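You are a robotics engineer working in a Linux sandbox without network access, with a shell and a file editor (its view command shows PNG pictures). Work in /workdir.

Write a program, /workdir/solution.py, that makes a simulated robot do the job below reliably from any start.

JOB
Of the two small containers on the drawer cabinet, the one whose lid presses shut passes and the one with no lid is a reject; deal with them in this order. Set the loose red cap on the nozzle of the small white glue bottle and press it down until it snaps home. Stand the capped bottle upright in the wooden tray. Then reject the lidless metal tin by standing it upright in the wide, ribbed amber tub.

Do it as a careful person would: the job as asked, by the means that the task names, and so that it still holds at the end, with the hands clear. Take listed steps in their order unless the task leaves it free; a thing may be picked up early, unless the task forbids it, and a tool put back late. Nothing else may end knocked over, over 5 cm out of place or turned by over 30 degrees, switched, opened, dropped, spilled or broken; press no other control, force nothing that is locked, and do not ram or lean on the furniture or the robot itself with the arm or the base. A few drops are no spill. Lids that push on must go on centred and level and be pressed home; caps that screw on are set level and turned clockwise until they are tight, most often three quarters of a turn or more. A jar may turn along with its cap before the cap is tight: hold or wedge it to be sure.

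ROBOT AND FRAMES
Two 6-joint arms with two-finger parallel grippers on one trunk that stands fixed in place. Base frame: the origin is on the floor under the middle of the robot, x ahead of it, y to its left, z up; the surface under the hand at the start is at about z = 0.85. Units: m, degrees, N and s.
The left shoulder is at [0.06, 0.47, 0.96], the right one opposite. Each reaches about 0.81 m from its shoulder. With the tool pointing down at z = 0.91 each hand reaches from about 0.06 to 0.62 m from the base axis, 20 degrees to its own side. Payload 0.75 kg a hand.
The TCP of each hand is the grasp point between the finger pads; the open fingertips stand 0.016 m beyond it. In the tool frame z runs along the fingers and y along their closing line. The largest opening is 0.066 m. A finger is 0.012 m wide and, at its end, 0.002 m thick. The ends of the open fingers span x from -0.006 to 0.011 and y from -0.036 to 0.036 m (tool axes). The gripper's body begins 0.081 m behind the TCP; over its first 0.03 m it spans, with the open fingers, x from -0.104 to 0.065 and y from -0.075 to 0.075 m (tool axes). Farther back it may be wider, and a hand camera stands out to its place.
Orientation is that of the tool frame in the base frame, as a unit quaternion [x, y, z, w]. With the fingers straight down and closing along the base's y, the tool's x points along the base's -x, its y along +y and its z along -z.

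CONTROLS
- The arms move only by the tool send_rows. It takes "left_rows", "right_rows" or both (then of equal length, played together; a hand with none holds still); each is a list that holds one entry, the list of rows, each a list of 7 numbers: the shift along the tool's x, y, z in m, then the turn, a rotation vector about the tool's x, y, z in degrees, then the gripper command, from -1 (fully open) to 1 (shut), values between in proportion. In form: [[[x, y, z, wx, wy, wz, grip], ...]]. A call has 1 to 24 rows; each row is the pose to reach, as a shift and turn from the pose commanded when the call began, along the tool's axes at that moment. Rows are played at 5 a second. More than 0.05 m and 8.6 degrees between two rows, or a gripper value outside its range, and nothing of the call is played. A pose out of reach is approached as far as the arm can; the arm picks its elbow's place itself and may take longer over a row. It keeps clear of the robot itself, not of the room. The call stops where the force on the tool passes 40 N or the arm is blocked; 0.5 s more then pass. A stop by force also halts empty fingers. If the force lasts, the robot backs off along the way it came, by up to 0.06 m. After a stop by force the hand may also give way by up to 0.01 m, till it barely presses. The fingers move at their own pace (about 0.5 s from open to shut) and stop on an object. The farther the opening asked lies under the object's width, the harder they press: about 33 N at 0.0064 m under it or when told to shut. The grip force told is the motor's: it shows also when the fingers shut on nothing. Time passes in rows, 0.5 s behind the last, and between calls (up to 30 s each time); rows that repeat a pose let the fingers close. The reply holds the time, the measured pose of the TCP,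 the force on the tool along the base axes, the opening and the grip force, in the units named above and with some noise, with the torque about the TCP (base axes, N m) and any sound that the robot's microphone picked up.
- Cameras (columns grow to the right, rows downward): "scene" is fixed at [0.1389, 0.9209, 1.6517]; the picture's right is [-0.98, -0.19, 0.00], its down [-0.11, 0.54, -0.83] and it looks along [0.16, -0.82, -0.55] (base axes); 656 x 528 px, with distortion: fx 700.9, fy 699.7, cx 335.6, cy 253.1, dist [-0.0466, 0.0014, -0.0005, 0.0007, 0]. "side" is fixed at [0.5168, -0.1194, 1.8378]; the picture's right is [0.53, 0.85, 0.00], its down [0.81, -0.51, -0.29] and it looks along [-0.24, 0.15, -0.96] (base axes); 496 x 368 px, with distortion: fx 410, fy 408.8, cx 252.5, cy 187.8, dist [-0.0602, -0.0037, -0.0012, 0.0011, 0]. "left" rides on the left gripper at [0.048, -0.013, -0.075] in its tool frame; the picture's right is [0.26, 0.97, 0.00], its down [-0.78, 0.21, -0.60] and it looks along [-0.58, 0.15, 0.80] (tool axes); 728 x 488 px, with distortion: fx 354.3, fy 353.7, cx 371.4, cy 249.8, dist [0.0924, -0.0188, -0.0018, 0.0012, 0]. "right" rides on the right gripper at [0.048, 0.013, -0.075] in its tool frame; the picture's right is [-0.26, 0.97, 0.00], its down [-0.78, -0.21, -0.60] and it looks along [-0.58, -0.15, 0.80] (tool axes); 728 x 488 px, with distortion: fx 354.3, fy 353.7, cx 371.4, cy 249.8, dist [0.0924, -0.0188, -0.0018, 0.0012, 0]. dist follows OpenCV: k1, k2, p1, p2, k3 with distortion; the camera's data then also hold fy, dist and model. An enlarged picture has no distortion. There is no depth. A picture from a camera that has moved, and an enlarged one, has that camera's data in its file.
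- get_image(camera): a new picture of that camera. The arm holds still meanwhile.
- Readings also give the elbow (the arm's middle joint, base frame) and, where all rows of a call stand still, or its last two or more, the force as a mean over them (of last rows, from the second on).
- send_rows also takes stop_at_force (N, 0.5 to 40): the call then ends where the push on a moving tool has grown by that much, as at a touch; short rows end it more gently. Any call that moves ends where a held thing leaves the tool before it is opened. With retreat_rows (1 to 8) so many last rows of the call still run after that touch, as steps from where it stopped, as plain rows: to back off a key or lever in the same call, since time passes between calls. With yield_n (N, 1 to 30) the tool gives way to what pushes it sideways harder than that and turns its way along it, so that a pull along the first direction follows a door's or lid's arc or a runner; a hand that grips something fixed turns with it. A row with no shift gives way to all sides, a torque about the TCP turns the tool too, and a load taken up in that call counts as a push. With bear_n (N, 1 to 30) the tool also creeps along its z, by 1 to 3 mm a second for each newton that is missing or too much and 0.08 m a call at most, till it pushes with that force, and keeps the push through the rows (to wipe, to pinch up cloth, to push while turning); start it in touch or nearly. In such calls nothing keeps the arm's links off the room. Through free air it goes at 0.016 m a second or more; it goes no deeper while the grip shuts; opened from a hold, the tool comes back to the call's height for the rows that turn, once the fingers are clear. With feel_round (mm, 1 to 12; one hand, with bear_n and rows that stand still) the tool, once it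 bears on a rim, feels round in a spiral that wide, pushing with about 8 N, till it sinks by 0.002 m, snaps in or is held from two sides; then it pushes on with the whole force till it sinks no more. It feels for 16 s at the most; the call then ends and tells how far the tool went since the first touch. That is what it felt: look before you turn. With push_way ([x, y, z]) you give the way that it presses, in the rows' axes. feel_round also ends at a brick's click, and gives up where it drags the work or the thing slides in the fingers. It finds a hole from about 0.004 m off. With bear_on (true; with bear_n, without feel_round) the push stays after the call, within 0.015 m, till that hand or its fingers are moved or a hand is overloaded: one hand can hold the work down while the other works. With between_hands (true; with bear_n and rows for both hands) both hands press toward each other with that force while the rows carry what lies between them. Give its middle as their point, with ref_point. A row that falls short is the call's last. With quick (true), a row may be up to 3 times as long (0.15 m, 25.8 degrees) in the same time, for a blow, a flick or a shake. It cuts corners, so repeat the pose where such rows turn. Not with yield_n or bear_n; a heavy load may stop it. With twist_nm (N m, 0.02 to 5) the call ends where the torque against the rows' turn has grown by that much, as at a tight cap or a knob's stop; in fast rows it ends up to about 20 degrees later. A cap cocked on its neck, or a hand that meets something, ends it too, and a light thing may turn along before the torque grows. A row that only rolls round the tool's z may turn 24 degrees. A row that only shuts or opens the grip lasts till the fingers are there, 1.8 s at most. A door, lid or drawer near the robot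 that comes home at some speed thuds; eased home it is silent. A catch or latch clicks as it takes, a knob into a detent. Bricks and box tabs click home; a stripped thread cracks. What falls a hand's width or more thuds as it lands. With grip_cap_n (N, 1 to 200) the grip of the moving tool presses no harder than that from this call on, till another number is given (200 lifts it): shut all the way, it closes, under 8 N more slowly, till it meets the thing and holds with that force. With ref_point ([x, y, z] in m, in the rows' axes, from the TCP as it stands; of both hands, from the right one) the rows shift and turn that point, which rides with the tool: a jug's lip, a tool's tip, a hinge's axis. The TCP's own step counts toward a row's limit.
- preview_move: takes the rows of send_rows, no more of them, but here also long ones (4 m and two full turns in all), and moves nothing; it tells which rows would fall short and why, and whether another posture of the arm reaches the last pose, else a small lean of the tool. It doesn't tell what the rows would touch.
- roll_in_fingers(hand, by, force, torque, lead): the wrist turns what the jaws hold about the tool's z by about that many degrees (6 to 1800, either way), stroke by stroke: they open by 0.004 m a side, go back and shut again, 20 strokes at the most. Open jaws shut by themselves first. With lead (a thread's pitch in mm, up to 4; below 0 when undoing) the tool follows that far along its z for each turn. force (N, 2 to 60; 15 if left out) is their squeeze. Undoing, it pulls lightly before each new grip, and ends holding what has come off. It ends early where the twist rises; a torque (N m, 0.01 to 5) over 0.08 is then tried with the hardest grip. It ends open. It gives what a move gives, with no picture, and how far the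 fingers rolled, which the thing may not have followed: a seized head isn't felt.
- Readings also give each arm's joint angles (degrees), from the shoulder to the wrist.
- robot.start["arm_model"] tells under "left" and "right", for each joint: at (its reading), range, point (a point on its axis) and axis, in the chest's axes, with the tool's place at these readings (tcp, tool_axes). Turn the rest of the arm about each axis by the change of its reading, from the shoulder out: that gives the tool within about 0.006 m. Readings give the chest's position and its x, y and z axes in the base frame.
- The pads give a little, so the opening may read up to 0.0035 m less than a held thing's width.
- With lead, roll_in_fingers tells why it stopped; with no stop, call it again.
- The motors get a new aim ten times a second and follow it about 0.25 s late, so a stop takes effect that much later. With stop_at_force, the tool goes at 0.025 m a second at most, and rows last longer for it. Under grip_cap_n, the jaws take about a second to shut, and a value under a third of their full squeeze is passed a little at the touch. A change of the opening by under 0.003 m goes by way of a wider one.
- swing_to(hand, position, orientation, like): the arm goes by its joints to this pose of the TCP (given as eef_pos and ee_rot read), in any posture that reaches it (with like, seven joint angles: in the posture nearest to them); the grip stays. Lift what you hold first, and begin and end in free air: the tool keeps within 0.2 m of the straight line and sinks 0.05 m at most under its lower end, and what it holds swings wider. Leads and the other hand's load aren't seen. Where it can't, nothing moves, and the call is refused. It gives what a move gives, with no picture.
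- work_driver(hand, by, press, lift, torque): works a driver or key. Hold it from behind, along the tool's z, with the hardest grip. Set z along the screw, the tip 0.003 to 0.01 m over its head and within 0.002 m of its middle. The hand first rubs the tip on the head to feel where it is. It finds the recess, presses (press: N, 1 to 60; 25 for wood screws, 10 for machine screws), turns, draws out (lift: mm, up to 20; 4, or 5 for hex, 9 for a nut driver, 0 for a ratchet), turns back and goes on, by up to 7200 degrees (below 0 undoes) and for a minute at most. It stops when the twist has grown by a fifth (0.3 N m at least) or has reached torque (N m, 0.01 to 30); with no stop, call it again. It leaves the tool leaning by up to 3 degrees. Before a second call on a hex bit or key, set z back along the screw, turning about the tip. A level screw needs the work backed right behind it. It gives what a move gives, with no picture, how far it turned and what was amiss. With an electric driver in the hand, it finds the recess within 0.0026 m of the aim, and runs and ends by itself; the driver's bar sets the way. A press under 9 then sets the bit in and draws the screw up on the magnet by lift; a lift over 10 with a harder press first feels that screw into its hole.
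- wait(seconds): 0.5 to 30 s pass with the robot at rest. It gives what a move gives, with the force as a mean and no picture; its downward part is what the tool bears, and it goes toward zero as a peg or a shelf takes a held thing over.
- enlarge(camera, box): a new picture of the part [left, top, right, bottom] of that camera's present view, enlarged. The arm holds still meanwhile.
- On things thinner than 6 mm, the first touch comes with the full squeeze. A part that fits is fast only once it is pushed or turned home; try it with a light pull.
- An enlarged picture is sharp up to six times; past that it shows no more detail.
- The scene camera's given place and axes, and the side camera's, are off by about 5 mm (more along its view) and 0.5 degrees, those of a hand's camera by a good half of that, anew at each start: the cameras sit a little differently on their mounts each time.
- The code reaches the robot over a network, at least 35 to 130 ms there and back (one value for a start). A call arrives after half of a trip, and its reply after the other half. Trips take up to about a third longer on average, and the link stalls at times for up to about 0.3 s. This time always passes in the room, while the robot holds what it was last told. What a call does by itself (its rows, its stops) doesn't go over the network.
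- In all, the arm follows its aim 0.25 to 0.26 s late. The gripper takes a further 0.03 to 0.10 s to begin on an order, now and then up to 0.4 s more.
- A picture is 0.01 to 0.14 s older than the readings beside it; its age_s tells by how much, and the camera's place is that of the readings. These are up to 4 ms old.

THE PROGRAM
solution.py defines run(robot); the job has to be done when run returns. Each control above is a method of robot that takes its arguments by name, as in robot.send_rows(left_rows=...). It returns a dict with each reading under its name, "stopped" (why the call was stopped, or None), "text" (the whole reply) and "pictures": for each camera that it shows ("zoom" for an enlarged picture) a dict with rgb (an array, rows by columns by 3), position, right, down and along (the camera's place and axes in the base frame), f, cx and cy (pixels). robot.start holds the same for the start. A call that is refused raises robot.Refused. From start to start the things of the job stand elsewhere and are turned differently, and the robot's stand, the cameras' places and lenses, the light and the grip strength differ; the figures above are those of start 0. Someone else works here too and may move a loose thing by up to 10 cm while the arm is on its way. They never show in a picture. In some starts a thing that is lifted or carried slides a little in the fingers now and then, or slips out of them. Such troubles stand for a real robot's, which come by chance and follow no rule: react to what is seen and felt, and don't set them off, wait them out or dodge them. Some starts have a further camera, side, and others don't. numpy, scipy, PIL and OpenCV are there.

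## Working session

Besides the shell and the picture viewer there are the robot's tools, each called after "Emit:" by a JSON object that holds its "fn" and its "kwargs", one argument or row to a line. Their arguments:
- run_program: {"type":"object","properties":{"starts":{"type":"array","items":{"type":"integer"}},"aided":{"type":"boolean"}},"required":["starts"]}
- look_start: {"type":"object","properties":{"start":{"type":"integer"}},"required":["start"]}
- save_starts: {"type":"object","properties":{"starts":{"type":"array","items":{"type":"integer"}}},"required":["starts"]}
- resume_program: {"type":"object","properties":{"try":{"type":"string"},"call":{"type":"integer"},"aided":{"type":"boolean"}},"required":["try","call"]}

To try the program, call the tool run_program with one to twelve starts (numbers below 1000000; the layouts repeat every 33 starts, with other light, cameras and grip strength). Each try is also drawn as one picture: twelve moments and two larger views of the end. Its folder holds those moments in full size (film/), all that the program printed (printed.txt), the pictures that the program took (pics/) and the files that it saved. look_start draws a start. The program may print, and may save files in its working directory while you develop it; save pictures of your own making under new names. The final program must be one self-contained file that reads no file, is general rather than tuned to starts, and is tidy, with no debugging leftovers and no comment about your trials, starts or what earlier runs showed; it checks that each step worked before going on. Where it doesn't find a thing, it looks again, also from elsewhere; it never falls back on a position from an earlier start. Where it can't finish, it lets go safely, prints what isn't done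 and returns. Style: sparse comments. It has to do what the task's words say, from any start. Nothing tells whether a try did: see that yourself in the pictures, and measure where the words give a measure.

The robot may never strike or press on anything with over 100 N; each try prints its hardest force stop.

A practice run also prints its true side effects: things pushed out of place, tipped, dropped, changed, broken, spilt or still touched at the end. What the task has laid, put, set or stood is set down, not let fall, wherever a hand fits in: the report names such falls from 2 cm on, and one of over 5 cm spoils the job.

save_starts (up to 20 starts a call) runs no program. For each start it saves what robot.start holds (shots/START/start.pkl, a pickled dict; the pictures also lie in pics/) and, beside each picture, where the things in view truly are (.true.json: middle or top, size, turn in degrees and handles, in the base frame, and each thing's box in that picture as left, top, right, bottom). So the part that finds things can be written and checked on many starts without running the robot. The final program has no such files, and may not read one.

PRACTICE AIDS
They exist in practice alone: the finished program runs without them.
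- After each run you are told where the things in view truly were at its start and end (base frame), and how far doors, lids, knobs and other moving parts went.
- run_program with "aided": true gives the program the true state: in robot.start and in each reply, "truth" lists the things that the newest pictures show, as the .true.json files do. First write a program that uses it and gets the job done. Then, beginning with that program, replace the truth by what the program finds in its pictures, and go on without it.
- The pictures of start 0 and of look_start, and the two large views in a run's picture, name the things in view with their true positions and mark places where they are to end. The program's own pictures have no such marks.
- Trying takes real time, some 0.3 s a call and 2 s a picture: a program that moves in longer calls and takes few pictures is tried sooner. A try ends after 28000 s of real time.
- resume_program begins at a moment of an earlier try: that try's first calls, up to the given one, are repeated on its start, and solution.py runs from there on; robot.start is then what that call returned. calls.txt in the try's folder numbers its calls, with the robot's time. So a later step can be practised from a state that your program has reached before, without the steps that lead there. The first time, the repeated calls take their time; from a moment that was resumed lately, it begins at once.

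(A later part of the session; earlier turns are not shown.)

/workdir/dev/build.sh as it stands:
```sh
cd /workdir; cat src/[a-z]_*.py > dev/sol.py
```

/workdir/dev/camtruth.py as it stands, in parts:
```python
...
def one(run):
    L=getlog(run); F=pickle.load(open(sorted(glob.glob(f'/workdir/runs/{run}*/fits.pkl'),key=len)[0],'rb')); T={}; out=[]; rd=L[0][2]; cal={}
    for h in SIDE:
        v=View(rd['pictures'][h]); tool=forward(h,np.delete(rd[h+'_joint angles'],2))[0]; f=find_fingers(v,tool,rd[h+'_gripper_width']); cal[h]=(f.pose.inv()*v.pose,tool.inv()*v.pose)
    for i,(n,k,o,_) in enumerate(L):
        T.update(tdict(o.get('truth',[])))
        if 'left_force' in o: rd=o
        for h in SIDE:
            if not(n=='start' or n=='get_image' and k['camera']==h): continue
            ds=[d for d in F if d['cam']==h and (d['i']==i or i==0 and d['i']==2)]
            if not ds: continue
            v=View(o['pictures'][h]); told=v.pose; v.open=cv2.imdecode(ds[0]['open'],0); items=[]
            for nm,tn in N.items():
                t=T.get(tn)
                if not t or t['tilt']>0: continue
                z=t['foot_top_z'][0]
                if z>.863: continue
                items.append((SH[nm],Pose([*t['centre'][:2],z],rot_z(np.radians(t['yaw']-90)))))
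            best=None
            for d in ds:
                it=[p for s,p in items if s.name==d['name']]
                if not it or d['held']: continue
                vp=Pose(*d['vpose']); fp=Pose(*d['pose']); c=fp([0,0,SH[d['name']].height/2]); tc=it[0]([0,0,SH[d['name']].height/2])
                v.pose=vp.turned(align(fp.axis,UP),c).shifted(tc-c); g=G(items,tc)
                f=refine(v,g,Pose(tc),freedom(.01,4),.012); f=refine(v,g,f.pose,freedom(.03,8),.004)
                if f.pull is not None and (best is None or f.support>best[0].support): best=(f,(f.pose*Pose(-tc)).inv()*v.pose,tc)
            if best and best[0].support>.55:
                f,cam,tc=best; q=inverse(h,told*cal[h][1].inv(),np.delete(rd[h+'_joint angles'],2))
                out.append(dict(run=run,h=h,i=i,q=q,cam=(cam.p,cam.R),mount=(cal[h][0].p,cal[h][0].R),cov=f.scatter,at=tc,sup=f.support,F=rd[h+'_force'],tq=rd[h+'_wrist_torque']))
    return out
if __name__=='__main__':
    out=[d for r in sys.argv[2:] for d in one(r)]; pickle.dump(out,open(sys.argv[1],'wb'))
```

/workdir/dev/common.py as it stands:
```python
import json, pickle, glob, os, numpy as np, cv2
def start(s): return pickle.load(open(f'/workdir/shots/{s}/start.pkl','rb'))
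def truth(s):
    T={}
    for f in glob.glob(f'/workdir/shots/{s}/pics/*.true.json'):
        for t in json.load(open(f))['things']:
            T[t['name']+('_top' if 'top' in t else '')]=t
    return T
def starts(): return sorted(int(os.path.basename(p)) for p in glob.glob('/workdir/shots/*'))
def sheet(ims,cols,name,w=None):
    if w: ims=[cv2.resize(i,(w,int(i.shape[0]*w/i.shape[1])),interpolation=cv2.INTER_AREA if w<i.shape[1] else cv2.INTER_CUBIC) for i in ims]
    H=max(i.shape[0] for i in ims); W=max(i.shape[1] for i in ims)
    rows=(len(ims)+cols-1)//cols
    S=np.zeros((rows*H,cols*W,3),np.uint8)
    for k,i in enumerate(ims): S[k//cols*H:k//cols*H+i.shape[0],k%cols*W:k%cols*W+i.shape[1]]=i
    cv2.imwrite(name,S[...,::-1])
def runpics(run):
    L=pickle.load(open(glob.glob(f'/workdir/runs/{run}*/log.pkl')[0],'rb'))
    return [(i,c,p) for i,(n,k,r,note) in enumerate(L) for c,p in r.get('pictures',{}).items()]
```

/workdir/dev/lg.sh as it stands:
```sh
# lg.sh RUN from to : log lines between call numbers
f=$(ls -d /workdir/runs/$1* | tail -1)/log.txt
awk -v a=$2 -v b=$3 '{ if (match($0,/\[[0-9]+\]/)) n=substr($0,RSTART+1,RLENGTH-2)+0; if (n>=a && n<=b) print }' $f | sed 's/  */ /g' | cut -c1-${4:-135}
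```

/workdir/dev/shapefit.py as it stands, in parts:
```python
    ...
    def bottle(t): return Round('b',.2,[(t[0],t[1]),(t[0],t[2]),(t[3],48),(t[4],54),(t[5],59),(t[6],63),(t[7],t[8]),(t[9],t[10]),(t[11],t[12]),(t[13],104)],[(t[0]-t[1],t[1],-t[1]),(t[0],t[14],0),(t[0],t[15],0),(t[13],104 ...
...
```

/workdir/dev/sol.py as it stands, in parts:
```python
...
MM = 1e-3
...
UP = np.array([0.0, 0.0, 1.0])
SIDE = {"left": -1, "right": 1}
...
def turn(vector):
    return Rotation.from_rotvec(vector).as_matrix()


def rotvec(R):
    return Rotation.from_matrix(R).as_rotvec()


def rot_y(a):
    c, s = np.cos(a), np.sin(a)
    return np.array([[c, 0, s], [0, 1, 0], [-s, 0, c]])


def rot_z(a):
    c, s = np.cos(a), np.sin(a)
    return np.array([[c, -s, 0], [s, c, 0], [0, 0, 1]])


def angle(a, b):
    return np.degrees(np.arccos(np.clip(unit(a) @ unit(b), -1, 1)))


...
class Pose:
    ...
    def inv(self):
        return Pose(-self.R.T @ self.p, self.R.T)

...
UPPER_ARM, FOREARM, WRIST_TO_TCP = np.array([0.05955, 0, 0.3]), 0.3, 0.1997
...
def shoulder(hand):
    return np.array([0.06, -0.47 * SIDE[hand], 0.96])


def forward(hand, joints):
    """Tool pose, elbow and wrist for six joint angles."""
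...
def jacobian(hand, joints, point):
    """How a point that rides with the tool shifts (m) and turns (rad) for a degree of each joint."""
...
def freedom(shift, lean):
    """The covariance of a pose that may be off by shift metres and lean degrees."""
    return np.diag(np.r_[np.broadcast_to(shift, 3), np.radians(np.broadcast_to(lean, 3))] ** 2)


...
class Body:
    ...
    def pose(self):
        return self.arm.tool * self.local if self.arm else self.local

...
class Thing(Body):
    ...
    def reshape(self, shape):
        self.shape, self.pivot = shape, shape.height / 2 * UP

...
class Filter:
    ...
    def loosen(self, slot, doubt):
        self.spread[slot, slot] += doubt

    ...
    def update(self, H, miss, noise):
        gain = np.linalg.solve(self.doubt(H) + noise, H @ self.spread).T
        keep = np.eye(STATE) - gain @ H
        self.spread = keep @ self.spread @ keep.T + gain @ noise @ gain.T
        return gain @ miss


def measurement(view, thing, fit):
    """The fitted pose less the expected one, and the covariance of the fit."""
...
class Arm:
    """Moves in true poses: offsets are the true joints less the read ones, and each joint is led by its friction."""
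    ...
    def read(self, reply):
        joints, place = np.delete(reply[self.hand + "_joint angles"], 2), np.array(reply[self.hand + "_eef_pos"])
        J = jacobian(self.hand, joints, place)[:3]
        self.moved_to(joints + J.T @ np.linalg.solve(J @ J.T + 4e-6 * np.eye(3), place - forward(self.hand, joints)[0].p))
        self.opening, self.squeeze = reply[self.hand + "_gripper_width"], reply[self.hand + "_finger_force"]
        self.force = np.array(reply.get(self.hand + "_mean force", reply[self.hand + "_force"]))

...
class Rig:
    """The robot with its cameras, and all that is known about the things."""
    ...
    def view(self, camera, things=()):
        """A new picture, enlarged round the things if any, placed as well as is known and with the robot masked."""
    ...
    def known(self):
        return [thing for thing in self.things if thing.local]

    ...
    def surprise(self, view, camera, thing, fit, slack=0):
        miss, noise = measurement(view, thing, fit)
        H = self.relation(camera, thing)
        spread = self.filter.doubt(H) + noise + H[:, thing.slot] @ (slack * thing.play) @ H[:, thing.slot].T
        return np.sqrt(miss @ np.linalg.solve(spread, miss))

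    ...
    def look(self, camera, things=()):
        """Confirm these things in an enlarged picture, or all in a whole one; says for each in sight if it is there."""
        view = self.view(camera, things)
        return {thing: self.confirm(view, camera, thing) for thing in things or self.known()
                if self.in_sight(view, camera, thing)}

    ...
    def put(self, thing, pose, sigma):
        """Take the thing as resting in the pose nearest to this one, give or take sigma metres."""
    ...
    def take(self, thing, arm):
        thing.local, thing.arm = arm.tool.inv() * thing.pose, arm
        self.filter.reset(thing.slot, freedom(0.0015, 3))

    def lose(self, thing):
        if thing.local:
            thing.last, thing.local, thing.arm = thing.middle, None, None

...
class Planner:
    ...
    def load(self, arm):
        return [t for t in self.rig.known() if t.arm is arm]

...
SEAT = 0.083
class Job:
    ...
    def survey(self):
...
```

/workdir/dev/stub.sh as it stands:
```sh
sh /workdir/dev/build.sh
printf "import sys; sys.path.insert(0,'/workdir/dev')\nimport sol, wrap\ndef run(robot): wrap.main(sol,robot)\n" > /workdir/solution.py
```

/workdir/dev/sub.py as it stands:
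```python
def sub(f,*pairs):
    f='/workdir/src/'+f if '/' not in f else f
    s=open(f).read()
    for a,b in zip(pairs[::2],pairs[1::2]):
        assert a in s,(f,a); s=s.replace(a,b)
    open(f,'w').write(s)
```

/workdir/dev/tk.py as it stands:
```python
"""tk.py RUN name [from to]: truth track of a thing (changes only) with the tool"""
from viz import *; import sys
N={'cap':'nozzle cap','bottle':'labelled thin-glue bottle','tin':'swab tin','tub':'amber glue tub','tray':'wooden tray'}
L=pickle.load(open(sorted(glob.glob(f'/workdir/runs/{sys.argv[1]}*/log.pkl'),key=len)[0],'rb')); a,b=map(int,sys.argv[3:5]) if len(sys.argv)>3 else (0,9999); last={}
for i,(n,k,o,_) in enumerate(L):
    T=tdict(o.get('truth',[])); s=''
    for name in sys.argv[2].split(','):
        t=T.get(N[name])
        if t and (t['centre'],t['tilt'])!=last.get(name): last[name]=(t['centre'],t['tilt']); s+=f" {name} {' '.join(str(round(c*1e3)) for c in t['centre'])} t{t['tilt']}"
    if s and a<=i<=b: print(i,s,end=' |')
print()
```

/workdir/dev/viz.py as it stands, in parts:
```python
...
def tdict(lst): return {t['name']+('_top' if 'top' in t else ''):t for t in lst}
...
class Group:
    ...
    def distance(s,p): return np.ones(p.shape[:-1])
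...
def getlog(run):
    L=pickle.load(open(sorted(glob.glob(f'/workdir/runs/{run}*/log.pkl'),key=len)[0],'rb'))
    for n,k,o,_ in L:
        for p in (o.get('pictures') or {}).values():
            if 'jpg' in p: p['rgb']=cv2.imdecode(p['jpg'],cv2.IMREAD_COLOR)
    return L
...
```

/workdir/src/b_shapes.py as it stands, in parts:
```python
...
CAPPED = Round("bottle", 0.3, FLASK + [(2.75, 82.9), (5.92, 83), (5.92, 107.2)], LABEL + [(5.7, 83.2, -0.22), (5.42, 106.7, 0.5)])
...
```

View /workdir/runs/014_start15/film.png

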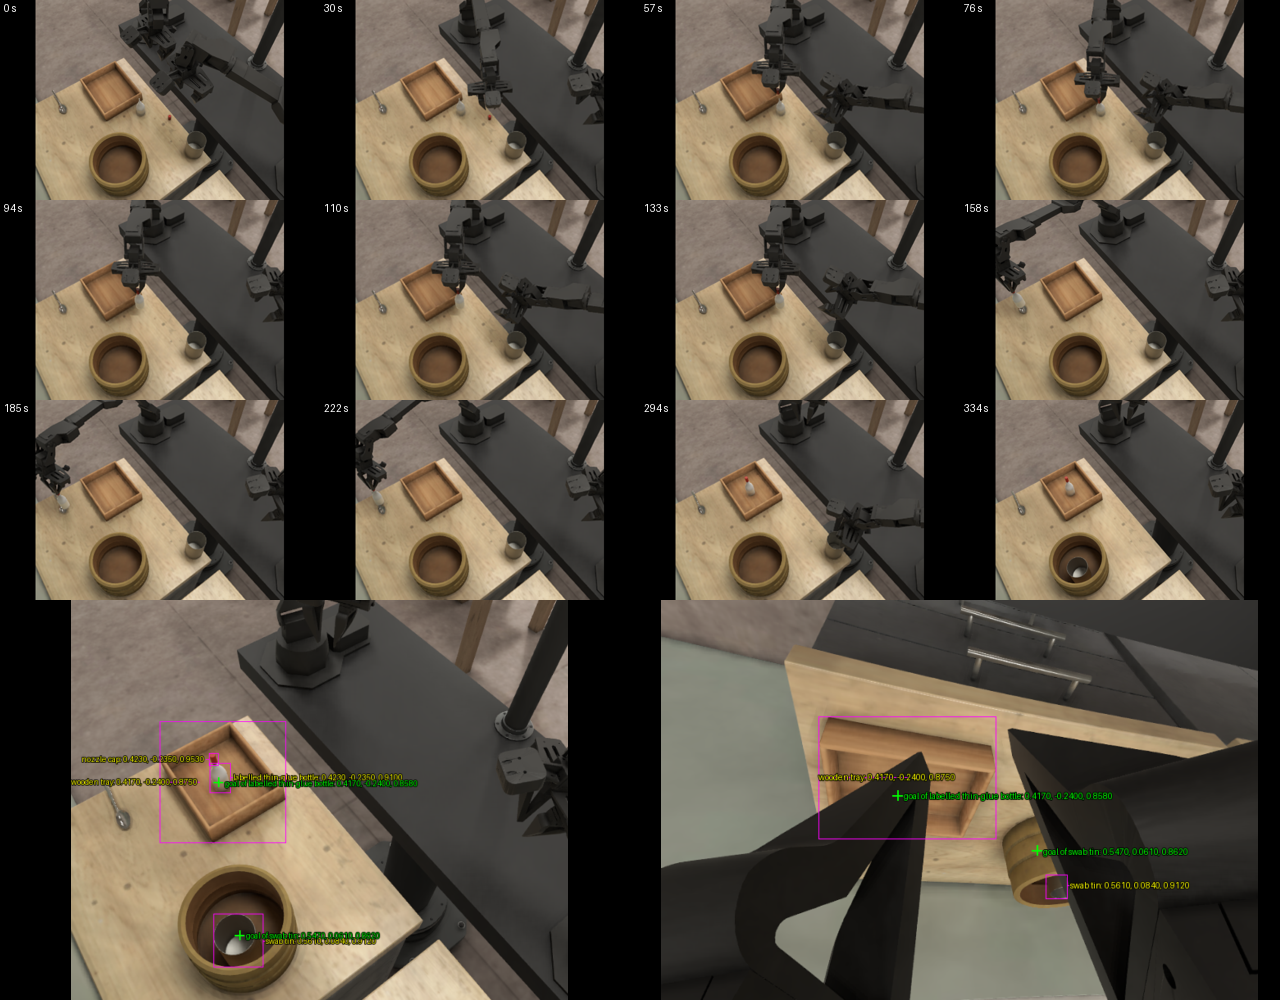

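```bash
cd /workdir && sh dev/stub.sh && cd dev && cat > t_model.py <<'EOF'
from viz import *; import sys
from scipy.optimize import least_squares
np.set_printoptions(precision=2,suppress=True,linewidth=200)
C=[d for f in sys.argv[1:] for d in pickle.load(open(f,'rb'))]
C=[d for d in C if d['sup']>.6 and d['q'] is not None]
print(len(C))
groups=sorted({(d['run'],d['h']) for d in C})
def fk(h,q,off,base,L,mount):
    q=np.radians(q+off); s=SIDE[h]
    R=rot_z(s*q[0])@rot_y(q[1]); e=shoulder(h)+base*MM+R@(UPPER_ARM+np.array([0,0,L[0]])*MM)
    R=R@rot_y(q[2]); w=e+(FOREARM+L[1]*MM)*R[:,2]
    R=R@rot_z(s*q[3])@rot_y(q[4])@rot_z(s*q[5])
    return Pose(w+WRIST_TO_TCP*R[:,2],R)*Pose(mount[:3]*MM,turn(np.radians(mount[3:])))
def grav(h,q):
    tool,e,w=forward(h,q); g=np.array([0,0,-9.8]); sh=shoulder(h)
    t=np.zeros(6)
    t+=jacobian(h,q,tool([-.01,0,-.11]))[:3].T@g*0.9
    t+=(jacobian(h,q,(e+w)/2)[:3].T@g)*[1,1,1,0,0,0]*0.8
    t+=(jacobian(h,q,(e+sh)/2)[:3].T@g)*[1,1,0,0,0,0]*0.9
    return t*180/np.pi
for d in C: d['g']=grav(d['h'],d['q'])
def res(d,x,flex):
    cam=fk(d['h'],d['q'],x[:6]+flex*d['g'],x[6:9],x[9:11],x[11:17])*Pose(*d['mount']); t=Pose(*d['cam'])
    E=cam*t.inv()
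    r=np.r_[E(d['at'])-d['at'],rotvec(E.R)]
    return r
for d in C: d['W']=np.linalg.inv(np.linalg.cholesky(4*d['cov']+freedom(.0008,.15)))
def fit(name,sig,flexsig=1e-6):
    sig=np.array(sig,float)+1e-6; n=len(groups)
    def f(X):
        flex=X[:6]*flexsig; x=X[6:].reshape(n,17)*sig
        return np.r_[X,np.concatenate([d['W']@res(d,x[groups.index((d['run'],d['h']))],flex) for d in C])]
    from scipy.sparse import lil_matrix
    S=lil_matrix((6+17*n+6*len(C),6+17*n)); 
    for k in range(6+17*n): S[k,k]=1
    for k,d in enumerate(C):
        g=groups.index((d['run'],d['h'])); r=slice(6+17*n+6*k,6+17*n+6*k+6); S[r,:6]=1; S[r,6+17*g:6+17*g+17]=1
    o=least_squares(f,np.zeros(6+17*n),jac_sparsity=S,loss='soft_l1',f_scale=2,max_nfev=25)
    X=o.x; flex=X[:6]*flexsig; x=X[6:].reshape(n,17)*sig
    R=np.array([res(d,x[groups.index((d['run'],d['h']))],flex) for d in C])
    print(name,'cost %.0f'%o.cost,'prior %.0f'%(X@X/2),'med|r| mm',np.median(abs(R[:,:3]),0)*1e3,'deg',np.degrees(np.median(abs(R[:,3:]),0)),'p90',np.percentile(np.linalg.norm(R[:,:3],axis=1),90)*1e3,'flex',flex)
    return x,R
J=[1.5,1.5,1.5,4,3,5]
fit('joints',J+[0]*11)
fit('+flex',J+[0]*11,1.)
x,R=fit('+base',J+[4]*3+[0]*8); print(x[:,:9])
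fit('+links',J+[0]*3+[4,4]+[0]*6)
fit('+mount',J+[0]*5+[3]*3+[1]*3)
x,R=fit('+all',J+[4]*3+[4,4]+[3]*3+[1]*3,1.); print(x)
EOF
time python t_model.py C1.pkl C2.pkl
```

```text
77
joints cost 242 prior 18 med|r| mm [0.39 0.45 0.63] deg [0.11 0.16 0.07] p90 3.036680534264284 flex [ 0. -0.  0. -0.  0. -0.]
+flex cost 229 prior 19 med|r| mm [0.51 0.44 0.48] deg [0.12 0.16 0.07] p90 2.955854974982324 flex [-0.   -0.01  0.23 -0.55 -0.18 -0.19]
+base cost 131 prior 30 med|r| mm [0.31 0.32 0.35] deg [0.08 0.15 0.05] p90 1.8214789824053121 flex [ 0. -0.  0. -0.  0.  0.]
[[  0.78  -0.23   0.12  -2.38   2.08  -3.99   6.89  -1.86  -1.28]
 [  0.24  -0.12  -0.51   1.25   1.38   3.29   8.97  -7.73  -0.66]
 [ -0.21   0.04   0.13   0.52  -0.52   6.58  -1.71  -1.17  -1.17]
 [  0.32   0.25   1.38  -3.33   0.69   2.58   4.15   7.17   4.04]
 [  0.71   0.12   0.29  -1.72  -1.37   1.51  -2.12  -0.09  -2.31]
 [ -0.31   0.48   0.33   0.86   1.16  -0.93   4.66  -1.61   5.28]
 [ -0.55   0.18   0.03   1.39   0.34  -2.7    0.81   0.38   0.14]
 [ -3.01  -0.81   0.72  10.63  -2.41  -1.43  -3.44 -10.31   4.11]
 [ -0.95  -0.46   1.11   1.41  -0.74  -0.01   0.5   -1.83  -0.18]
 [  0.11  -0.4    0.28   0.48  -1.36  -1.06  -2.88  -1.21  -1.39]
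 [  0.52   0.36  -1.08  -1.56   1.5    0.62   3.38   0.73  -4.38]
 [ -0.34   0.01   0.22   0.54  -1.88  -2.01  -6.27   0.23   0.94]]
+links cost 177 prior 20 med|r| mm [0.35 0.37 0.45] deg [0.09 0.18 0.07] p90 2.0702095502149485 flex [-0. -0.  0. -0. -0.  0.]
+mount cost 136 prior 24 med|r| mm [0.25 0.24 0.39] deg [0.09 0.13 0.05] p90 2.2988328031286533 flex [-0. -0.  0.  0.  0. -0.]
+all cost 84 prior 22 med|r| mm [0.22 0.21 0.24] deg [0.08 0.13 0.04] p90 1.0766503222517219 flex [ 0.   -0.    0.19 -0.27 -0.25 -0.07]
[[ 0.72 -0.39 -0.27 -2.43  1.77 -3.89  5.44 -0.46  0.09 -2.31  1.51 -1.46 -0.32 -1.09  0.08  0.2   0.15]
 [-0.34 -0.49 -0.71  0.94  1.47  2.69  3.26 -2.76  0.64 -1.14  0.96 -0.06 -2.1   0.15 -0.72 -0.1   0.1 ]
 [-0.15  0.09 -0.26  0.52 -0.82  6.37 -1.54 -2.38  2.18 -2.63 -1.03 -0.71  1.19 -0.75 -0.06 -0.06 -0.22]
 [ 0.53  0.25  0.43 -3.44  0.9   2.74  2.73  5.25  1.32  1.57  2.74  1.23 -1.33 -1.27  0.05  0.06  0.11]
 [ 0.49  0.36 -0.63 -1.61 -1.11  1.24 -2.56 -1.1  -0.62  0.18 -1.05  0.47 -0.63  0.95  0.03 -0.27 -0.05]
 [-0.56  0.53  0.1   0.83  0.75 -1.12  3.08  0.08  3.09  3.62 -2.2  -0.88  0.16 -1.76 -0.14 -0.   -0.04]
 [-0.42 -0.04 -0.18  1.2   0.04 -2.53  0.72  0.24  0.35  0.37  0.38 -0.39  0.15 -0.21  0.09  0.19  0.1 ]
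 [-2.94 -0.92 -0.14 10.44 -1.48 -1.19 -0.19 -3.65  1.47 -1.54 -1.94  0.76 -0.54 -3.69 -0.64 -0.1  -0.05]
 [-0.8   0.42 -0.11  1.47 -0.64 -0.05  1.58 -1.31  4.22 -0.34 -2.1   1.26  0.07 -0.66 -0.21 -0.39  0.  ]
 [ 0.26 -0.48 -0.2  -0.03 -1.25 -0.75 -2.57 -0.53 -0.62  0.12  0.58  0.32  0.01  0.08 -0.47 -0.2  -0.03]
 [ 0.38  0.35 -1.13 -1.55  0.98  0.5   0.37 -0.29 -0.48  0.23 -0.82 -1.86  2.17  1.76  0.15 -0.03 -0.02]
 [-0.02 -0.   -0.45  0.49 -1.92 -1.62 -4.07 -0.19  0.04  1.41  0.22  1.5  -0.33 -0.14  0.05  0.07 -0.06]]
real	2m24.581s
user	2m16.595s
sys	0m0.371s
```

```bash
cd /workdir && sh dev/lg.sh 013_start8 36 75 150; cd dev; python tk.py 013_start8 cap,bottle 30 80; sed -n 40,62p ../runs/014_start15/calls.txt | cut -c1-200
```

```text
[36] press 0.084 [ 0.7 0.7 86.9] [4.3 5.6 4.1] 
[37] press 0.079 [ 0.8 0.2 81.7] [-4.9 -4.1 -2.2] 
[38] press 0.075 [ 1.8 1.7 81.3] [ 1.4 -0.1 3.9] 
[39] press 0.071 [ 2.8 3.4 80.1] [0.7 2.4 7.7] 
[40] press 0.067 [ 3.9 5.1 80.1] [ 0. 2.3 11.5] 
[41] press 0.061 [ 5.5 6.9 79.9] [ 0.2 -1.4 15.2] 
 [42] right f1507 cap s0.87 c0.84 v0.95 miss [0.3 0.2 0. ] [ 1.8 0.7 -17.1] z1.7
 [43] scene f4051 bottle s0.52 c0.95 v0.83 miss [ 8. -6.3 6.9] [ 1.4 3.5 -0. ] z7.2
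 [44] left f1076 bottle s0.42 c0.99 v0.82 miss [ 2.1 6.1 -5.6] [-5.3 0.4 0. ] z11.1
 [44] left f1076 cap s0.61 c0.83 v0.31 miss [ 11. -19.6 -6.9] [ 1.9 -1. 0.2] z0.7
 [45] right f609 bottle s0.38 c1.00 v0.79 miss [-0.3 0.1 1.1] [ 0.7 0.2 -0. ] z0.9
[45] seat [ 4.5 7.2 80. ]
 [46] right f609 bottle s0.36 c1.00 v0.79 miss [-0.3 0. 1.3] [ 1. -0.3 -0. ] z1.0
 [47] scene f4051 bottle s0.88 c0.94 v0.77 miss [ 6.2 -0.9 8.3] [-2.9 1.4 0. ] z9.9
 [48] side f3088 bottle s0.90 c0.46 v0.72 miss [ 3.9 8.4 11.6] [-0.6 -0.1 -0. ] z2.6
 [50] right f1506 cap s0.86 c0.83 v0.95 miss [ 0.8 0.7 -0.5] [ -0.6 1.3 -16.6] z1.9
 [51] scene f4014 bottle s0.68 c0.94 v0.84 miss [ 6.6 3.2 -10.5] [-4.4 -2.3 0. ] z2.7
 [52] left f1033 bottle s0.90 c0.95 v0.84 miss [-3.4 8. -9.6] [ 3.9 2.2 -0. ] z5.1
 [52] left f1033 cap s0.88 c1.00 v0.31 miss [ 6.2 -11.1 -2. ] [-0.7 -1.4 -2.5] z1.2
 [53] right f643 bottle s0.86 c1.00 v0.69 miss [-1.7 -0.9 2. ] [ 0.4 -0.2 -0. ] z1.6
[53] seat [-0.1 0.5 94.4]
[53] Trouble: the cap has not snapped home
[53] >> recover t=33
 [55] right f1506 cap s0.82 c0.83 v0.97 miss [ 0.8 0.7 -0.7] [ -0.4 1.7 -18.8] z1.5
[56] << recover None tub[5.2 2. 0.5] tray[ 3.2 3.5 -0. ] tin[3.9 1. 0.2] bottle[ 0.8 -5.3 -1. ] cap[ 6.5 3.1 -2.7]
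[56] >> cap_bottle t=33
 [59] right f354 tub s0.75 c0.83 v0.24 miss [-0. 0.7 6.3] [ 0. -0.6 0. ] z1.2
 [59] right f354 tray s0.79 c0.81 v0.40 miss [ 4.6 5.1 -6.5] [ 0.7 -2.9 0.1] z1.9
 [59] right f354 tin s0.85 c-0.15 v0.30 miss [-0.6 -0.4 -2.9] [ 0.1 -0.3 0. ] z1.1
 [59] right f354 bottle s0.90 c1.00 v0.87 miss [2.8 5.5 0.8] [ 0. -0. -0.] z1.6
 [59] right f354 cap s0.93 c0.90 v1.00 miss [ 1.2 0.9 -1.3] [ -1.9 0.8 -16.8] z1.3
 [61] left f354 tray s0.58 c0.70 v0.81 miss [ 5.5 -3.9 -2.7] [-0.3 -0.1 1. ] z0.6
 [61] left f354 bottle s0.91 c0.88 v1.00 miss [-0.3 3.3 1.1] [0.1 0.1 0. ] z0.7
 [61] left f354 cap s0.96 c1.00 v0.33 miss [ 5.4 -14.3 0.2] [-2.2 -2.9 -0.4] z1.1
 [62] right f1506 cap s0.84 c0.84 v1.00 miss [ 0.7 0.7 -0.7] [ -1.5 0.6 -19.8] z1.6
 [63] scene f3420 bottle s0.88 c0.94 v1.00 miss [ 3.8 -3.5 6.9] [ 0.1 0. -0. ] z2.1
 [64] left f756 bottle s0.94 c0.87 v1.00 miss [ 0.5 -0.1 -0.1] [-0.3 0.2 0. ] z0.9
 [64] left f756 cap s0.98 c1.00 v0.34 miss [ 5.4 -10.8 -0.3] [-0.2 -2.6 -1.1] z1.1
 [65] right f1020 bottle s0.86 c1.00 v0.83 miss [-1.1 -1. 2.4] [ 0.2 -0.4 0. ] z1.5
[65] seat [ -6.1 -8.8 137. ]
 [71] right f1506 cap s0.87 c0.84 v1.00 miss [ 0.8 0.8 -0.8] [ -1.2 0.9 -16. ] z1.6
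 [72] scene f3964 bottle s0.90 c0.95 v0.91 miss [ 2.3 -3.8 5.4] [-0.1 -0.1 0. ] z1.1
 [73] left f896 bottle s0.92 c0.95 v1.00 miss [ 0.1 -0.1 -0.1] [-0.3 0.1 -0. ] z0.7
 [73] left f896 cap s0.95 c1.00 v0.31 miss [ 5.4 -10.2 -1.9] [-0. -2.5 -0.9] z0.9
 [74] right f814 bottle s0.87 c1.00 v0.74 miss [-1.3 -1.1 2.3] [-0. -0. 0.] z1.6
[74] seat [ -0. -0.4 107.9]
[75] press 0.094 [-0.9 -0.8 94.3] [-3.3 -3.5 -4.2] 
33  cap 305 -184 973 t3 |35  cap 305 -185 961 t3 |36  cap 306 -183 951 t4 |37  cap 306 -184 946 t4 |38  cap 307 -182 946 t4 bottle 307 -183 902 t1 |39  cap 307 -181 944 t5 bottle 307 -182 902 t2 |40  cap 308 -179 944 t6 bottle 308 -180 902 t3 |41  cap 310 -177 944 t6 bottle 309 -179 903 t4 |47  bottle 309 -179 902 t3 |49  cap 309 -177 959 t5 bottle 310 -176 902 t0 |53  cap 309 -177 959 t6 |56  cap 307 -178 998 t5 |57  cap 308 -178 998 t5 |58  cap 303 -187 1001 t2 |60  cap 304 -186 1002 t3 |66  cap 310 -176 976 t4 |67  cap 310 -176 973 t3 |68  cap 309 -178 971 t3 |69  cap 309 -177 972 t3 |70  cap 310 -178 972 t3 |75  cap 308 -178 959 t3 |76  cap 310 -177 949 t3 |77  cap 310 -175 946 t4 bottle 310 -175 902 t0 |78  cap 310 -175 945 t4 bottle 311 -174 902 t1 |
40 76.6 s enlarge
41 76.9 s enlarge
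42 77.9 s enlarge
43 79.0 s enlarge
44 81.7 s send_rows
45 81.8 s enlarge
46 82.2 s enlarge
47 82.8 s enlarge
48 83.8 s enlarge
49 84.6 s enlarge
50 87.6 s send_rows
51 92.0 s send_rows
52 93.9 s send_rows
53 94.0 s get_image
54 95.2 s enlarge
55 95.9 s enlarge
56 96.8 s get_image
57 98.4 s enlarge
58 99.0 s get_image
59 100.7 s get_image
60 101.0 s get_image
61 102.3 s enlarge
62 107.3 s send_rows
```

```bash
cd /workdir && for r in 012_start15 012_start2 012_start3 013_start1 013_start4 013_start5 013_start7 013_start8; do echo $r; grep -E "press|choose" runs/$r/log.txt | sed 's/  */ /g' | head -16 | cut -c1-110; done
```

```text
012_start15
[2] choose 0.0219 right 14.9994 [64. 30.4 83.2 -1.3 51.4 4.6]
[33] press 0.094 [ 0.3 -0.6 93.5] [-4.8 -5.7 -4.6] 
[34] press 0.084 [ 0.2 -0.2 83.4] [5.1 6.5 1.8] 
[35] press 0.079 [ 1.2 0.9 81. ] [1.7 1.2 2.3] 
[36] press 0.075 [ 1.7 1.7 80. ] [4.4 4.7 4.4] snap
[60] choose 0.0113 left 25.0124 [ 46.9 -2.3 119.4 2.2 37.9 -4.6]
012_start2
[2] choose 0.0218 right 14.9996 [64.3 28.9 85.9 -1.4 50.3 5.1]
[36] press 0.094 [ 0.6 0.7 99.3] [6.6 6.3 3.4] 
[57] press 0.094 [ 0.1 0.1 92.8] [8.7 8.8 2.7] 
[58] press 0.084 [-0.1 -0.4 82.8] [-0.2 -0.9 -2.8] 
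[59] press 0.079 [ 0.6 -0.2 81.8] [-5.9 -6.6 -3.2] 
[60] press 0.075 [ 1. 0.9 80.8] [3.4 3.4 3.1] snap
[85] choose 0.0157 left 25.0068 [ 47.9 10.2 103.2 1.4 41.6 -3. ]
012_start3
[2] choose 0.0218 right 14.9981 [64.6 38.9 68.2 1.7 58. -6.1]
[37] press 0.094 [-0.7 -0.3 90.8] [-6.2 -7. -6.8] 
[38] press 0.084 [ 0. -0.1 82.8] [16.7 18.9 4.8] 
[39] press 0.079 [ 0.2 0.1 81.6] [3.9 3.5 1.2] 
[40] press 0.075 [ 1.6 1.1 80.3] [7.9 7.4 4. ] snap
[64] choose 0.0169 left 25.0255 [ 46.2 -1. 117.8 2.7 38.2 -5.7]
013_start1
[2] choose 0.0143 left 9.9982 [ 48.1 36.9 70.9 5.9 63.8 -34.1]
[34] press 0.094 [-0.4 -2.1 94.5] [ 5.4 -10. 1.2] 
[35] press 0.084 [-0. -0.6 84.6] [ 4.4 -8.4 1.5] 
[36] press 0.079 [ 0.3 -1.4 82. ] [-4.9 7.6 -1.6] 
[37] press 0.075 [ 0.2 -1.3 81.1] [-5.7 8.9 -1.7] snap
[57] choose 0.022 right 15.0 [59.1 30.3 67.2 0.2 67.6 -0.7]
[91] choose 0.0012 left 35.0129 [ 36.6 2. 118. -8.8 25.4 13.4]
[118] choose 0.0013 left 35.0033 [ 58.3 -8.1 129.8 2.5 23.3 -3.7]
[128] choose 0.0013 left 34.997 [ 47.3 2.1 117.9 3.7 25.1 -5.6]
013_start4
[2] choose 0.01 right 35.0012 [ 37. 39.5 73.1 38.4 62. -90. ]
[63] press 0.094 [ 0.3 -1.2 94.6] [ 0.7 0.5 -2.9] 
[64] press 0.084 [ 0.7 0.3 89.1] [-1.2 -1. 0.8] 
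[65] press 0.079 [ 0.5 1.5 87.8] [-0.9 -0.8 2.7] 
[66] press 0.075 [ 1.6 3.2 87.5] [1.6 2.8 5.4] 
[67] press 0.071 [ 2.2 4.6 87.5] [ 5.1 6.9 11.4] 
[68] press 0.067 [ 3.3 5. 87.4] [0.6 2.6 8.5] 
[69] press 0.061 [ 4.4 6.7 86.8] [-3.1 -3.7 10.6] 
[106] press 0.094 [ 0. -1.2 93.9] [ 2.6 1.5 -1.5] 
[107] press 0.084 [-0.7 -0.1 84.2] [ 0.2 0. -0.9] 
[108] press 0.079 [-0.8 0.5 81.2] [0.2 0.9 0.7] 
[109] press 0.075 [ 0.4 0.4 81.6] [0. 0.3 1.6] 
[110] press 0.071 [ 0.8 2.3 80.3] [-0.5 -1.9 2.7] snap
[136] choose 0.0093 left 24.9965 [ 54.5 10. 103.5 -2.9 41.6 6.2]
013_start5
[4] choose 0.0219 right 14.9973 [61.4 31.5 81.3 -0.5 52.2 1.7]
[37] press 0.094 [-0.9 0.4 91.2] [15.4 14.2 4.1] 
[38] press 0.084 [ 0.6 0. 82.2] [7.1 5.2 0.9] 
[39] press 0.079 [ 0.6 1.3 80.2] [8.7 7.3 3.6] snap
[64] choose 0.0124 left 24.998 [ 51.2 3.8 111.8 -0.9 39.4 2. ]
013_start7
[2] choose 0.0219 right 15.0005 [53.5 42.7 61.1 -1. 61.2 3.9]
[37] press 0.094 [-0.7 0.7 94.6] [-10. -7.2 -5.3] 
[38] press 0.084 [-0. 0. 83.6] [ 4. 2.8 -1.7] 
[39] press 0.079 [-0.4 0.1 81.1] [-8.7 -7.7 -5.3] snap
[63] choose -0.0128 left 44.9939 [ 37.5 15. 104.8 29.3 18. -36.9]
[102] choose -0.0126 left 45.0 [ 37.2 14.8 105.2 30.1 18. -37.9]
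[133] choose -0.0126 left 45.0 [ 36.9 16.2 103.1 29.1 18.7 -36.8]
[166] choose -0.0126 left 45.0 [ 37.4 16.2 103. 28.5 18.6 -36. ]
[183] choose -0.0126 left 45.01 [ 37.5 16.1 103.2 28.3 18.4 -35.8]
[217] choose -0.0126 left 45.0 [ 40.4 14.9 105. -0.9 15.1 1.1]
[249] choose -0.0127 left 45.0 [ 36.8 16.1 103.3 30.2 18.9 -38.4]
[281] choose -0.0127 left 45.0 [ 37.2 15.5 104.1 29.3 18.3 -37. ]
[319] choose -0.0127 left 45.0 [ 36.7 16.1 103.2 30.4 19. -38.6]
[352] choose -0.0127 left 45.0 [ 37. 15.1 104.7 30.9 18.5 -39.1]
[385] choose -0.0127 left 45.0 [ 40.2 14.9 105.1 -0.5 15.1 0.6]
[422] choose -0.0127 left 45.0 [ 37.4 15.9 103.4 28.9 18.5 -36.6]
013_start8
[2] choose 0.0216 right 14.9983 [ 59.2 32.5 79.5 3.5 53.3 -12.5]
[35] press 0.094 [-0.2 -1.3 96.6] [-1.4 -2.7 0. ] 
[36] press 0.084 [ 0.7 0.7 86.9] [4.3 5.6 4.1] 
[37] press 0.079 [ 0.8 0.2 81.7] [-4.9 -4.1 -2.2] 
[38] press 0.075 [ 1.8 1.7 81.3] [ 1.4 -0.1 3.9] 
[39] press 0.071 [ 2.8 3.4 80.1] [0.7 2.4 7.7] 
[40] press 0.067 [ 3.9 5.1 80.1] [ 0. 2.3 11.5] 
[41] press 0.061 [ 5.5 6.9 79.9] [ 0.2 -1.4 15.2] 
[75] press 0.094 [-0.9 -0.8 94.3] [-3.3 -3.5 -4.2] 
[76] press 0.084 [ 0.6 -0.4 84.9] [-3.8 -5.1 -2.6] 
[77] press 0.079 [ 0.4 1.9 81.9] [-2. -2.3 -0.9] 
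[78] press 0.075 [ 1.2 1.8 80.8] [ 0.5 -1.5 1.2] snap
[102] choose 0.0138 left 25.0077 [ 53.5 8.6 105.5 -2.2 41. 4.9]
[118] choose 0.0139 left 24.9988 [54.2 22.1 85.3 3.2 47.7 -7.3]
```

```bash
cd /workdir/dev && for r in 012_start15 012_start2 012_start3 013_start1 013_start5 013_start7; do echo $r; python tk.py $r cap 12 42 | sed 's/cap //g'; done;  python tk.py 013_start8 cap 0 36; sh lg.sh 013_start8 8 35 120 | grep -v "tub\|tray\|tin"
```

```text
012_start15
16  298 0 862 t0 |17  298 0 882 t0 |19  298 2 949 t1 |20  368 -89 1000 t1 |22  369 -88 1001 t1 |28  371 -88 972 t2 |31  371 -89 972 t2 |33  371 -89 958 t1 |34  371 -89 948 t1 |35  372 -87 946 t2 |36  372 -87 945 t2 |41  372 -87 960 t2 |
012_start2
16  293 1 862 t0 |17  293 1 883 t0 |19  460 -104 1001 t1 |21  460 -104 1003 t1 |27  462 -98 968 t1 |28  462 -98 972 t1 |29  462 -98 971 t1 |30  463 -98 972 t2 |31  462 -99 969 t1 |34  462 -99 970 t1 |36  463 -98 963 t2 |38  463 -98 1004 t2 |40  461 -100 1000 t1 |
012_start3
18  307 50 881 t0 |19  307 50 882 t0 |20  464 -34 999 t1 |21  464 -34 998 t1 |22  464 -34 996 t1 |28  465 -32 970 t1 |29  464 -32 971 t1 |31  464 -32 974 t1 |32  464 -32 971 t1 |33  464 -32 970 t1 |37  464 -32 956 t0 |38  464 -32 948 t1 |39  464 -31 946 t1 |40  466 -30 945 t1 |
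013_start1
16  416 50 862 t1 |17  417 49 881 t0 |19  418 49 946 t0 |20  347 4 997 t1 |21  347 4 997 t0 |24  347 4 998 t0 |28  347 5 968 t1 |29  347 5 971 t1 |34  346 4 958 t1 |35  347 5 949 t1 |36  347 4 946 t2 |37  347 4 945 t1 |42  347 5 959 t1 |
013_start5
18  320 0 862 t0 |19  320 1 883 t0 |21  496 -97 998 t2 |23  496 -97 999 t2 |29  496 -96 969 t1 |30  495 -96 975 t1 |31  495 -95 971 t1 |32  495 -95 973 t1 |37  495 -95 956 t0 |38  496 -95 947 t1 |39  496 -94 945 t1 |
013_start7
18  415 0 882 t0 |20  414 -1 948 t0 |21  486 -99 996 t3 |23  486 -100 996 t3 |28  486 -100 997 t3 |29  485 -98 972 t3 |30  487 -97 973 t3 |31  486 -97 973 t3 |32  486 -98 972 t3 |37  486 -97 959 t3 |38  487 -97 948 t3 |39  486 -97 945 t3 |
0  cap 326 0 862 t0 |16  cap 325 0 862 t0 |17  cap 325 1 880 t1 |18  cap 325 1 880 t0 |19  cap 303 -185 1001 t2 |20  cap 303 -185 1002 t2 |27  cap 305 -182 975 t4 |28  cap 304 -185 971 t3 |29  cap 305 -185 973 t3 |33  cap 305 -184 973 t3 |35  cap 305 -185 961 t3 |36  cap 306 -183 951 t4 |
 [8] right f354 cap s1.00 c1.00 v1.00 miss [ 2.5 4.2 -8.2] [-3.2 2.1 -7.6] z2.5
 [9] right f2181 cap s0.96 c1.00 v1.00 miss [ 1.5 3. -5.6] [ -2.6 0.7 -31.2] z3.7
 [12] right f1527 cap s0.99 c1.00 v1.00 miss [ 1.6 1.8 -3. ] [ -3.2 0.8 -29.9] z3.4
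 [15] right f1334 cap s0.99 c1.00 v1.00 miss [ 0.5 0.8 -0.4] [ -2.3 1. -15.4] z2.1
[16] grip 0.0108 32.7
 [18] right f1284 cap s0.88 c0.87 v1.00 miss [-0.1 0.6 -0.9] [ -2.6 0.1 -27.4] z0.9
 [20] right f354 bottle s0.80 c1.00 v0.68 miss [-0.1 -2.9 0.7] [-1.7 2.2 0. ] z2.8
 [20] right f354 cap s0.95 c0.89 v1.00 miss [ 1.2 0.9 -1.4] [ -2.2 1.6 -15.4] z1.4
 [22] left f354 bottle s0.90 c0.88 v1.00 miss [-4.2 3.8 1.4] [ 1. -0.7 -0. ] z1.1
 [22] left f354 cap s0.89 c0.86 v0.39 miss [ 5.1 -13.2 -0.1] [-2.5 -5.3 -0.1] z1.0
 [23] right f1493 cap s0.85 c0.83 v1.00 miss [ 0.6 0.6 -0.7] [ -1.4 0.9 -20.8] z1.2
 [24] scene f3317 bottle s0.89 c0.93 v1.00 miss [ 5. -9.1 12. ] [-0. 0. 0.] z1.9
 [25] left f734 bottle s0.95 c0.88 v1.00 miss [0.2 0.2 0. ] [-0. 0.2 -0. ] z0.6
 [25] left f734 cap s1.00 c0.76 v0.36 miss [ 5.6 -9.9 -0.4] [-0.1 -3.1 -0.9] z1.3
 [26] right f1031 bottle s0.82 c1.00 v0.66 miss [-1.8 -1.5 2.4] [ 0.4 -0.2 -0. ] z2.4
[26] seat [ -3. -0.7 136.9]
 [31] right f1507 cap s0.86 c0.83 v1.00 miss [ 0.7 0.7 -0.9] [ -0.9 1.2 -17.4] z1.3
 [32] scene f3914 bottle s0.89 c0.95 v1.00 miss [ 3.4 -6.7 8.7] [-0. -0.1 0. ] z1.4
 [33] left f874 bottle s0.90 c0.94 v1.00 miss [0. 0.2 0.1] [-0.2 0.1 0. ] z0.6
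 [33] left f874 cap s1.00 c0.75 v0.34 miss [ 5.4 -10.4 -1.6] [ 0.5 -2.6 -1.1] z1.1
 [34] right f821 bottle s0.89 c1.00 v0.75 miss [-1.2 -1.1 2.3] [-0.4 0.6 0. ] z1.9
[34] seat [ -0.4 0.1 108.6]
[35] press 0.094 [-0.2 -1.3 96.6] [-1.4 -2.7 0. ] 
```

```bash
cd /workdir/dev && cat > bench.py <<'EOF'
"""bench.py runs... : replay the logged pictures through the estimator; errors against truth"""
from viz import *; import sys, wrap, os
N=wrap.NAMES
class R: pass
def one(run,loud=False):
    L=getlog(run); F=pickle.load(open(sorted(glob.glob(f'/workdir/runs/{run}*/fits.pkl'),key=len)[0],'rb'))
    r=R(); r.start=L[0][2]; r.Refused=Exception; Arm.anchor=lambda s:None
    now=[0]; zs=[]
    def trace(rig,view,camera,thing,fit):
        if fit.pull is not None and thing.local and fit.support>.6:
            z=rig.surprise(view,camera,thing,fit); zs.append(z); m=measurement(view,thing,fit)[0]
            if loud: print(f'  [{now[0]}] {camera.name} f{view.f:.0f} {thing.shape.name} s{fit.support:.2f} v{fit.seen:.2f}',(m[:3]*1e3).round(1),np.degrees(m[3:]).round(1),f'z{z:.1f}')
    Rig.trace=trace
    job=Job(r); Planner.travel=lambda *a:None; Rig.call=lambda s,c,**k:cur[0]
    cur=[None]; Rig_view=Rig.view
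    for c in job.rig.cameras.values(): c.calibrated=False
    try: job.survey()
    except TypeError: pass
    rig=job.rig; T=tdict(L[0][2]['truth']); out=[]; by={t.shape.name:t for t in rig.things}; snap=False
    for i,(n,k,o,_) in enumerate(L[1:190],1):
        now[0]=i; old=dict(T); T.update(tdict(o.get('truth',[]))); tr=lambda t:T[N[t.shape.name]]
        if 'left_force' in o:
            for a in rig.arms.values():
                was=a.opening; a.read(o)
                if was>.02 and a.opening<.016:
                    t=min(rig.known(),key=lambda t:abs(t.shape.distance(t.pose.inv()(a.tool.p[None]))[0]))
                    e=a.tool.R.T@(t.middle-tr(t)['centre'])*1e3; out.append(('pick',t.shape.name,e)); rig.take(t,a)
                if was<.016 and a.opening>.02:
                    for t in rig.known():
                        if t.arm is a: rig.put(t,t.pose,.008)
                if snap and rig.cap.arm is a and tr(rig.bottle)['centre'][2]>.907:
                    rig.bottle.local=Pose(rig.cap.pose([0,0,-SEAT]),rig.cap.pose.R); rig.take(rig.bottle,a); rig.filter.loosen(rig.bottle.slot,freedom(.002,2)); rig.bottle.reshape(CAPPED); rig.lose(rig.cap)
                if rig.cap.arm is a and .952<tr(rig.cap)['centre'][2]<.964 and old[N['cap']]['centre'][2]>.966:
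                    e=((rig.cap.middle-rig.bottle.middle)-(np.array(tr(rig.cap)['centre'])-tr(rig.bottle)['centre']))*1e3
                    out.append(('seat','tilt %.1f/%d'%(angle(rig.cap.pose.axis,UP),tr(rig.cap)['tilt']),e))
            snap|='snap' in (o.get('heard') or '')
            continue
        for t in rig.known():
            if not t.arm and np.linalg.norm((t.middle-tr(t)['centre'])[:2])>.025: rig.put(t,Pose(np.array(tr(t)['centre'])-t.pivot),.01)
        cam=rig.cameras[k['camera']]; cur[0]=o
        names={d['name'] for d in F if d['i']==i}
        if n=='enlarge':
            things=[by[x] for x in names if by[x].local]
            if things: rig.look(cam,things)
        else: rig.look(cam)
        for d in CT:
            if d['run']==run and d['i']==i:
                E=cam.pose*Pose(*d['cam']).inv(); out.append(('cam',i,np.r_[(E(d['at'])-d['at'])*1e3,np.degrees(rotvec(E.R))]))
    return out,zs
CT=[d for f in ('C1.pkl','C2.pkl') for d in pickle.load(open(f,'rb')) if d['sup']>.7]
if __name__=='__main__':
    from multiprocessing import Pool
    runs=sys.argv[1:]
    if runs[0]=='-v': one(runs[1],True); sys.exit()
    np.set_printoptions(precision=1,suppress=True)
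    res=Pool(2).map(one,runs,1); cams=[]; Z=[]
    for run,(out,zs) in zip(runs,res):
        print(run,' | '.join(f'{a} {b} {c}' for a,b,c in out if a=='seat'), 'pick dz',[round(float(np.linalg.norm(c)),1) for a,b,c in out if a=='pick'][:3]); cams+=[c for a,b,c in out if a=='cam']; Z+=zs
    cams=np.array(cams); a=np.linalg.norm(cams[:,3:5],axis=1)
    print('cam z rms',np.sqrt((cams[:,2]**2).mean()).round(2),'lean p50/90/max',np.percentile(a,[50,90,100]).round(2),'z p50/90/99',np.percentile(Z,[50,90,99]),len(Z))
EOF
export OMP_NUM_THREADS=1; echo 012_start15 012_start2 012_start3 013_start1 013_start4 013_start5 013_start6 013_start7 013_start8 > RUNS; time python bench.py $(cat RUNS)
```

```text
multiprocessing.pool.RemoteTraceback: 
"""
Traceback (most recent call last):
  File "/workdir/dev/bench.py", line 6, in one
    L=getlog(run); F=pickle.load(open(sorted(glob.glob(f'/workdir/runs/{run}*/fits.pkl'),key=len)[0],'rb'))
                                      ~~~~~~~~~~~~~~~~~~~~~~~~~~~~~~~~~~~~~~~~~~~~~~~~~~~~~~~~~~~^^^
IndexError: list index out of range
"""

The above exception was the direct cause of the following exception:

Traceback (most recent call last):
  File "/workdir/dev/bench.py", line 56, in <module>
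    res=Pool(2).map(one,runs,1); cams=[]; Z=[]
IndexError: list index out of range

real	2m43.671s
user	5m6.145s
sys	0m3.659s
```

```bash
cd /workdir/dev && ls ../runs/*/fits.pkl | tr '\n' ' '; echo; ls ../runs/012_start15; python - <<'EOF'
import pickle
C=pickle.load(open('C1.pkl','rb'))+pickle.load(open('C2.pkl','rb')); print(sorted({d['run'] for d in C}))
EOF
```

```text
../runs/013_start1/fits.pkl ../runs/013_start4/fits.pkl ../runs/013_start5/fits.pkl ../runs/013_start6/fits.pkl ../runs/013_start7/fits.pkl ../runs/013_start8/fits.pkl 
calls.txt
film
film.png
log.pkl
log.txt
pics
printed.txt
solution.py
tr
['013_start1', '013_start4', '013_start5', '013_start6', '013_start7', '013_start8']
```

```bash
cd /workdir/dev && python - <<'EOF'
from sub import sub
sub('/workdir/dev/bench.py',"F=pickle.load(open(sorted(glob.glob(f'/workdir/runs/{run}*/fits.pkl'),key=len)[0],'rb'))",
"F=[dict(i=int(m[0]),name=m[1]) for m in re.findall(r'\\[(\\d+)\\] \\w+ (?:f\\d+ )?(cap|bottle|tin|tub|tray) ',open(sorted(glob.glob(f'/workdir/runs/{run}*/log.txt'),key=len)[0]).read())]",
"import sys, wrap, os","import sys, wrap, os, re")
EOF
export OMP_NUM_THREADS=1; time python bench.py $(cat RUNS)
```

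```text
012_start15 seat tilt 0.5/1 [-0.7 -0.4 -0.4] pick dz [2.8, 4.1]
012_start2 seat tilt 0.9/2 [ 0.4 -0.6  0.4] | seat tilt 0.4/1 [-0.1 -0.5  0.3] pick dz [1.5, 1.0]
012_start3 seat tilt 0.8/0 [ 0.4 -0.  -1.4] pick dz [3.6, 2.3]
013_start1 seat tilt 1.1/1 [-0.4 -1.   0.4] pick dz [7.7, 5.5, 7.2]
013_start4 seat tilt 2.5/2 [-3.5 -1.6  0.4] pick dz [6.2, 6.9]
013_start5 seat tilt 1.4/0 [-1.1 -0.  -0.8] pick dz [4.0, 3.2]
013_start6  pick dz [13.3]
013_start7 seat tilt 0.8/3 [ 0.2  0.8 -0.6] pick dz [3.5, 5.9, 4.6]
013_start8 seat tilt 1.9/3 [ 0.9 -0.1 -0.5] | seat tilt 1.8/3 [ 1.1  1.2 -0.8] pick dz [3.4, 3.6]
cam z rms 1.84 lean p50/90/max [0.3 1.2 4.6] z p50/90/99 [0.9 2.4 6.8] 882
real	3m43.628s
user	6m53.903s
sys	0m4.049s
```

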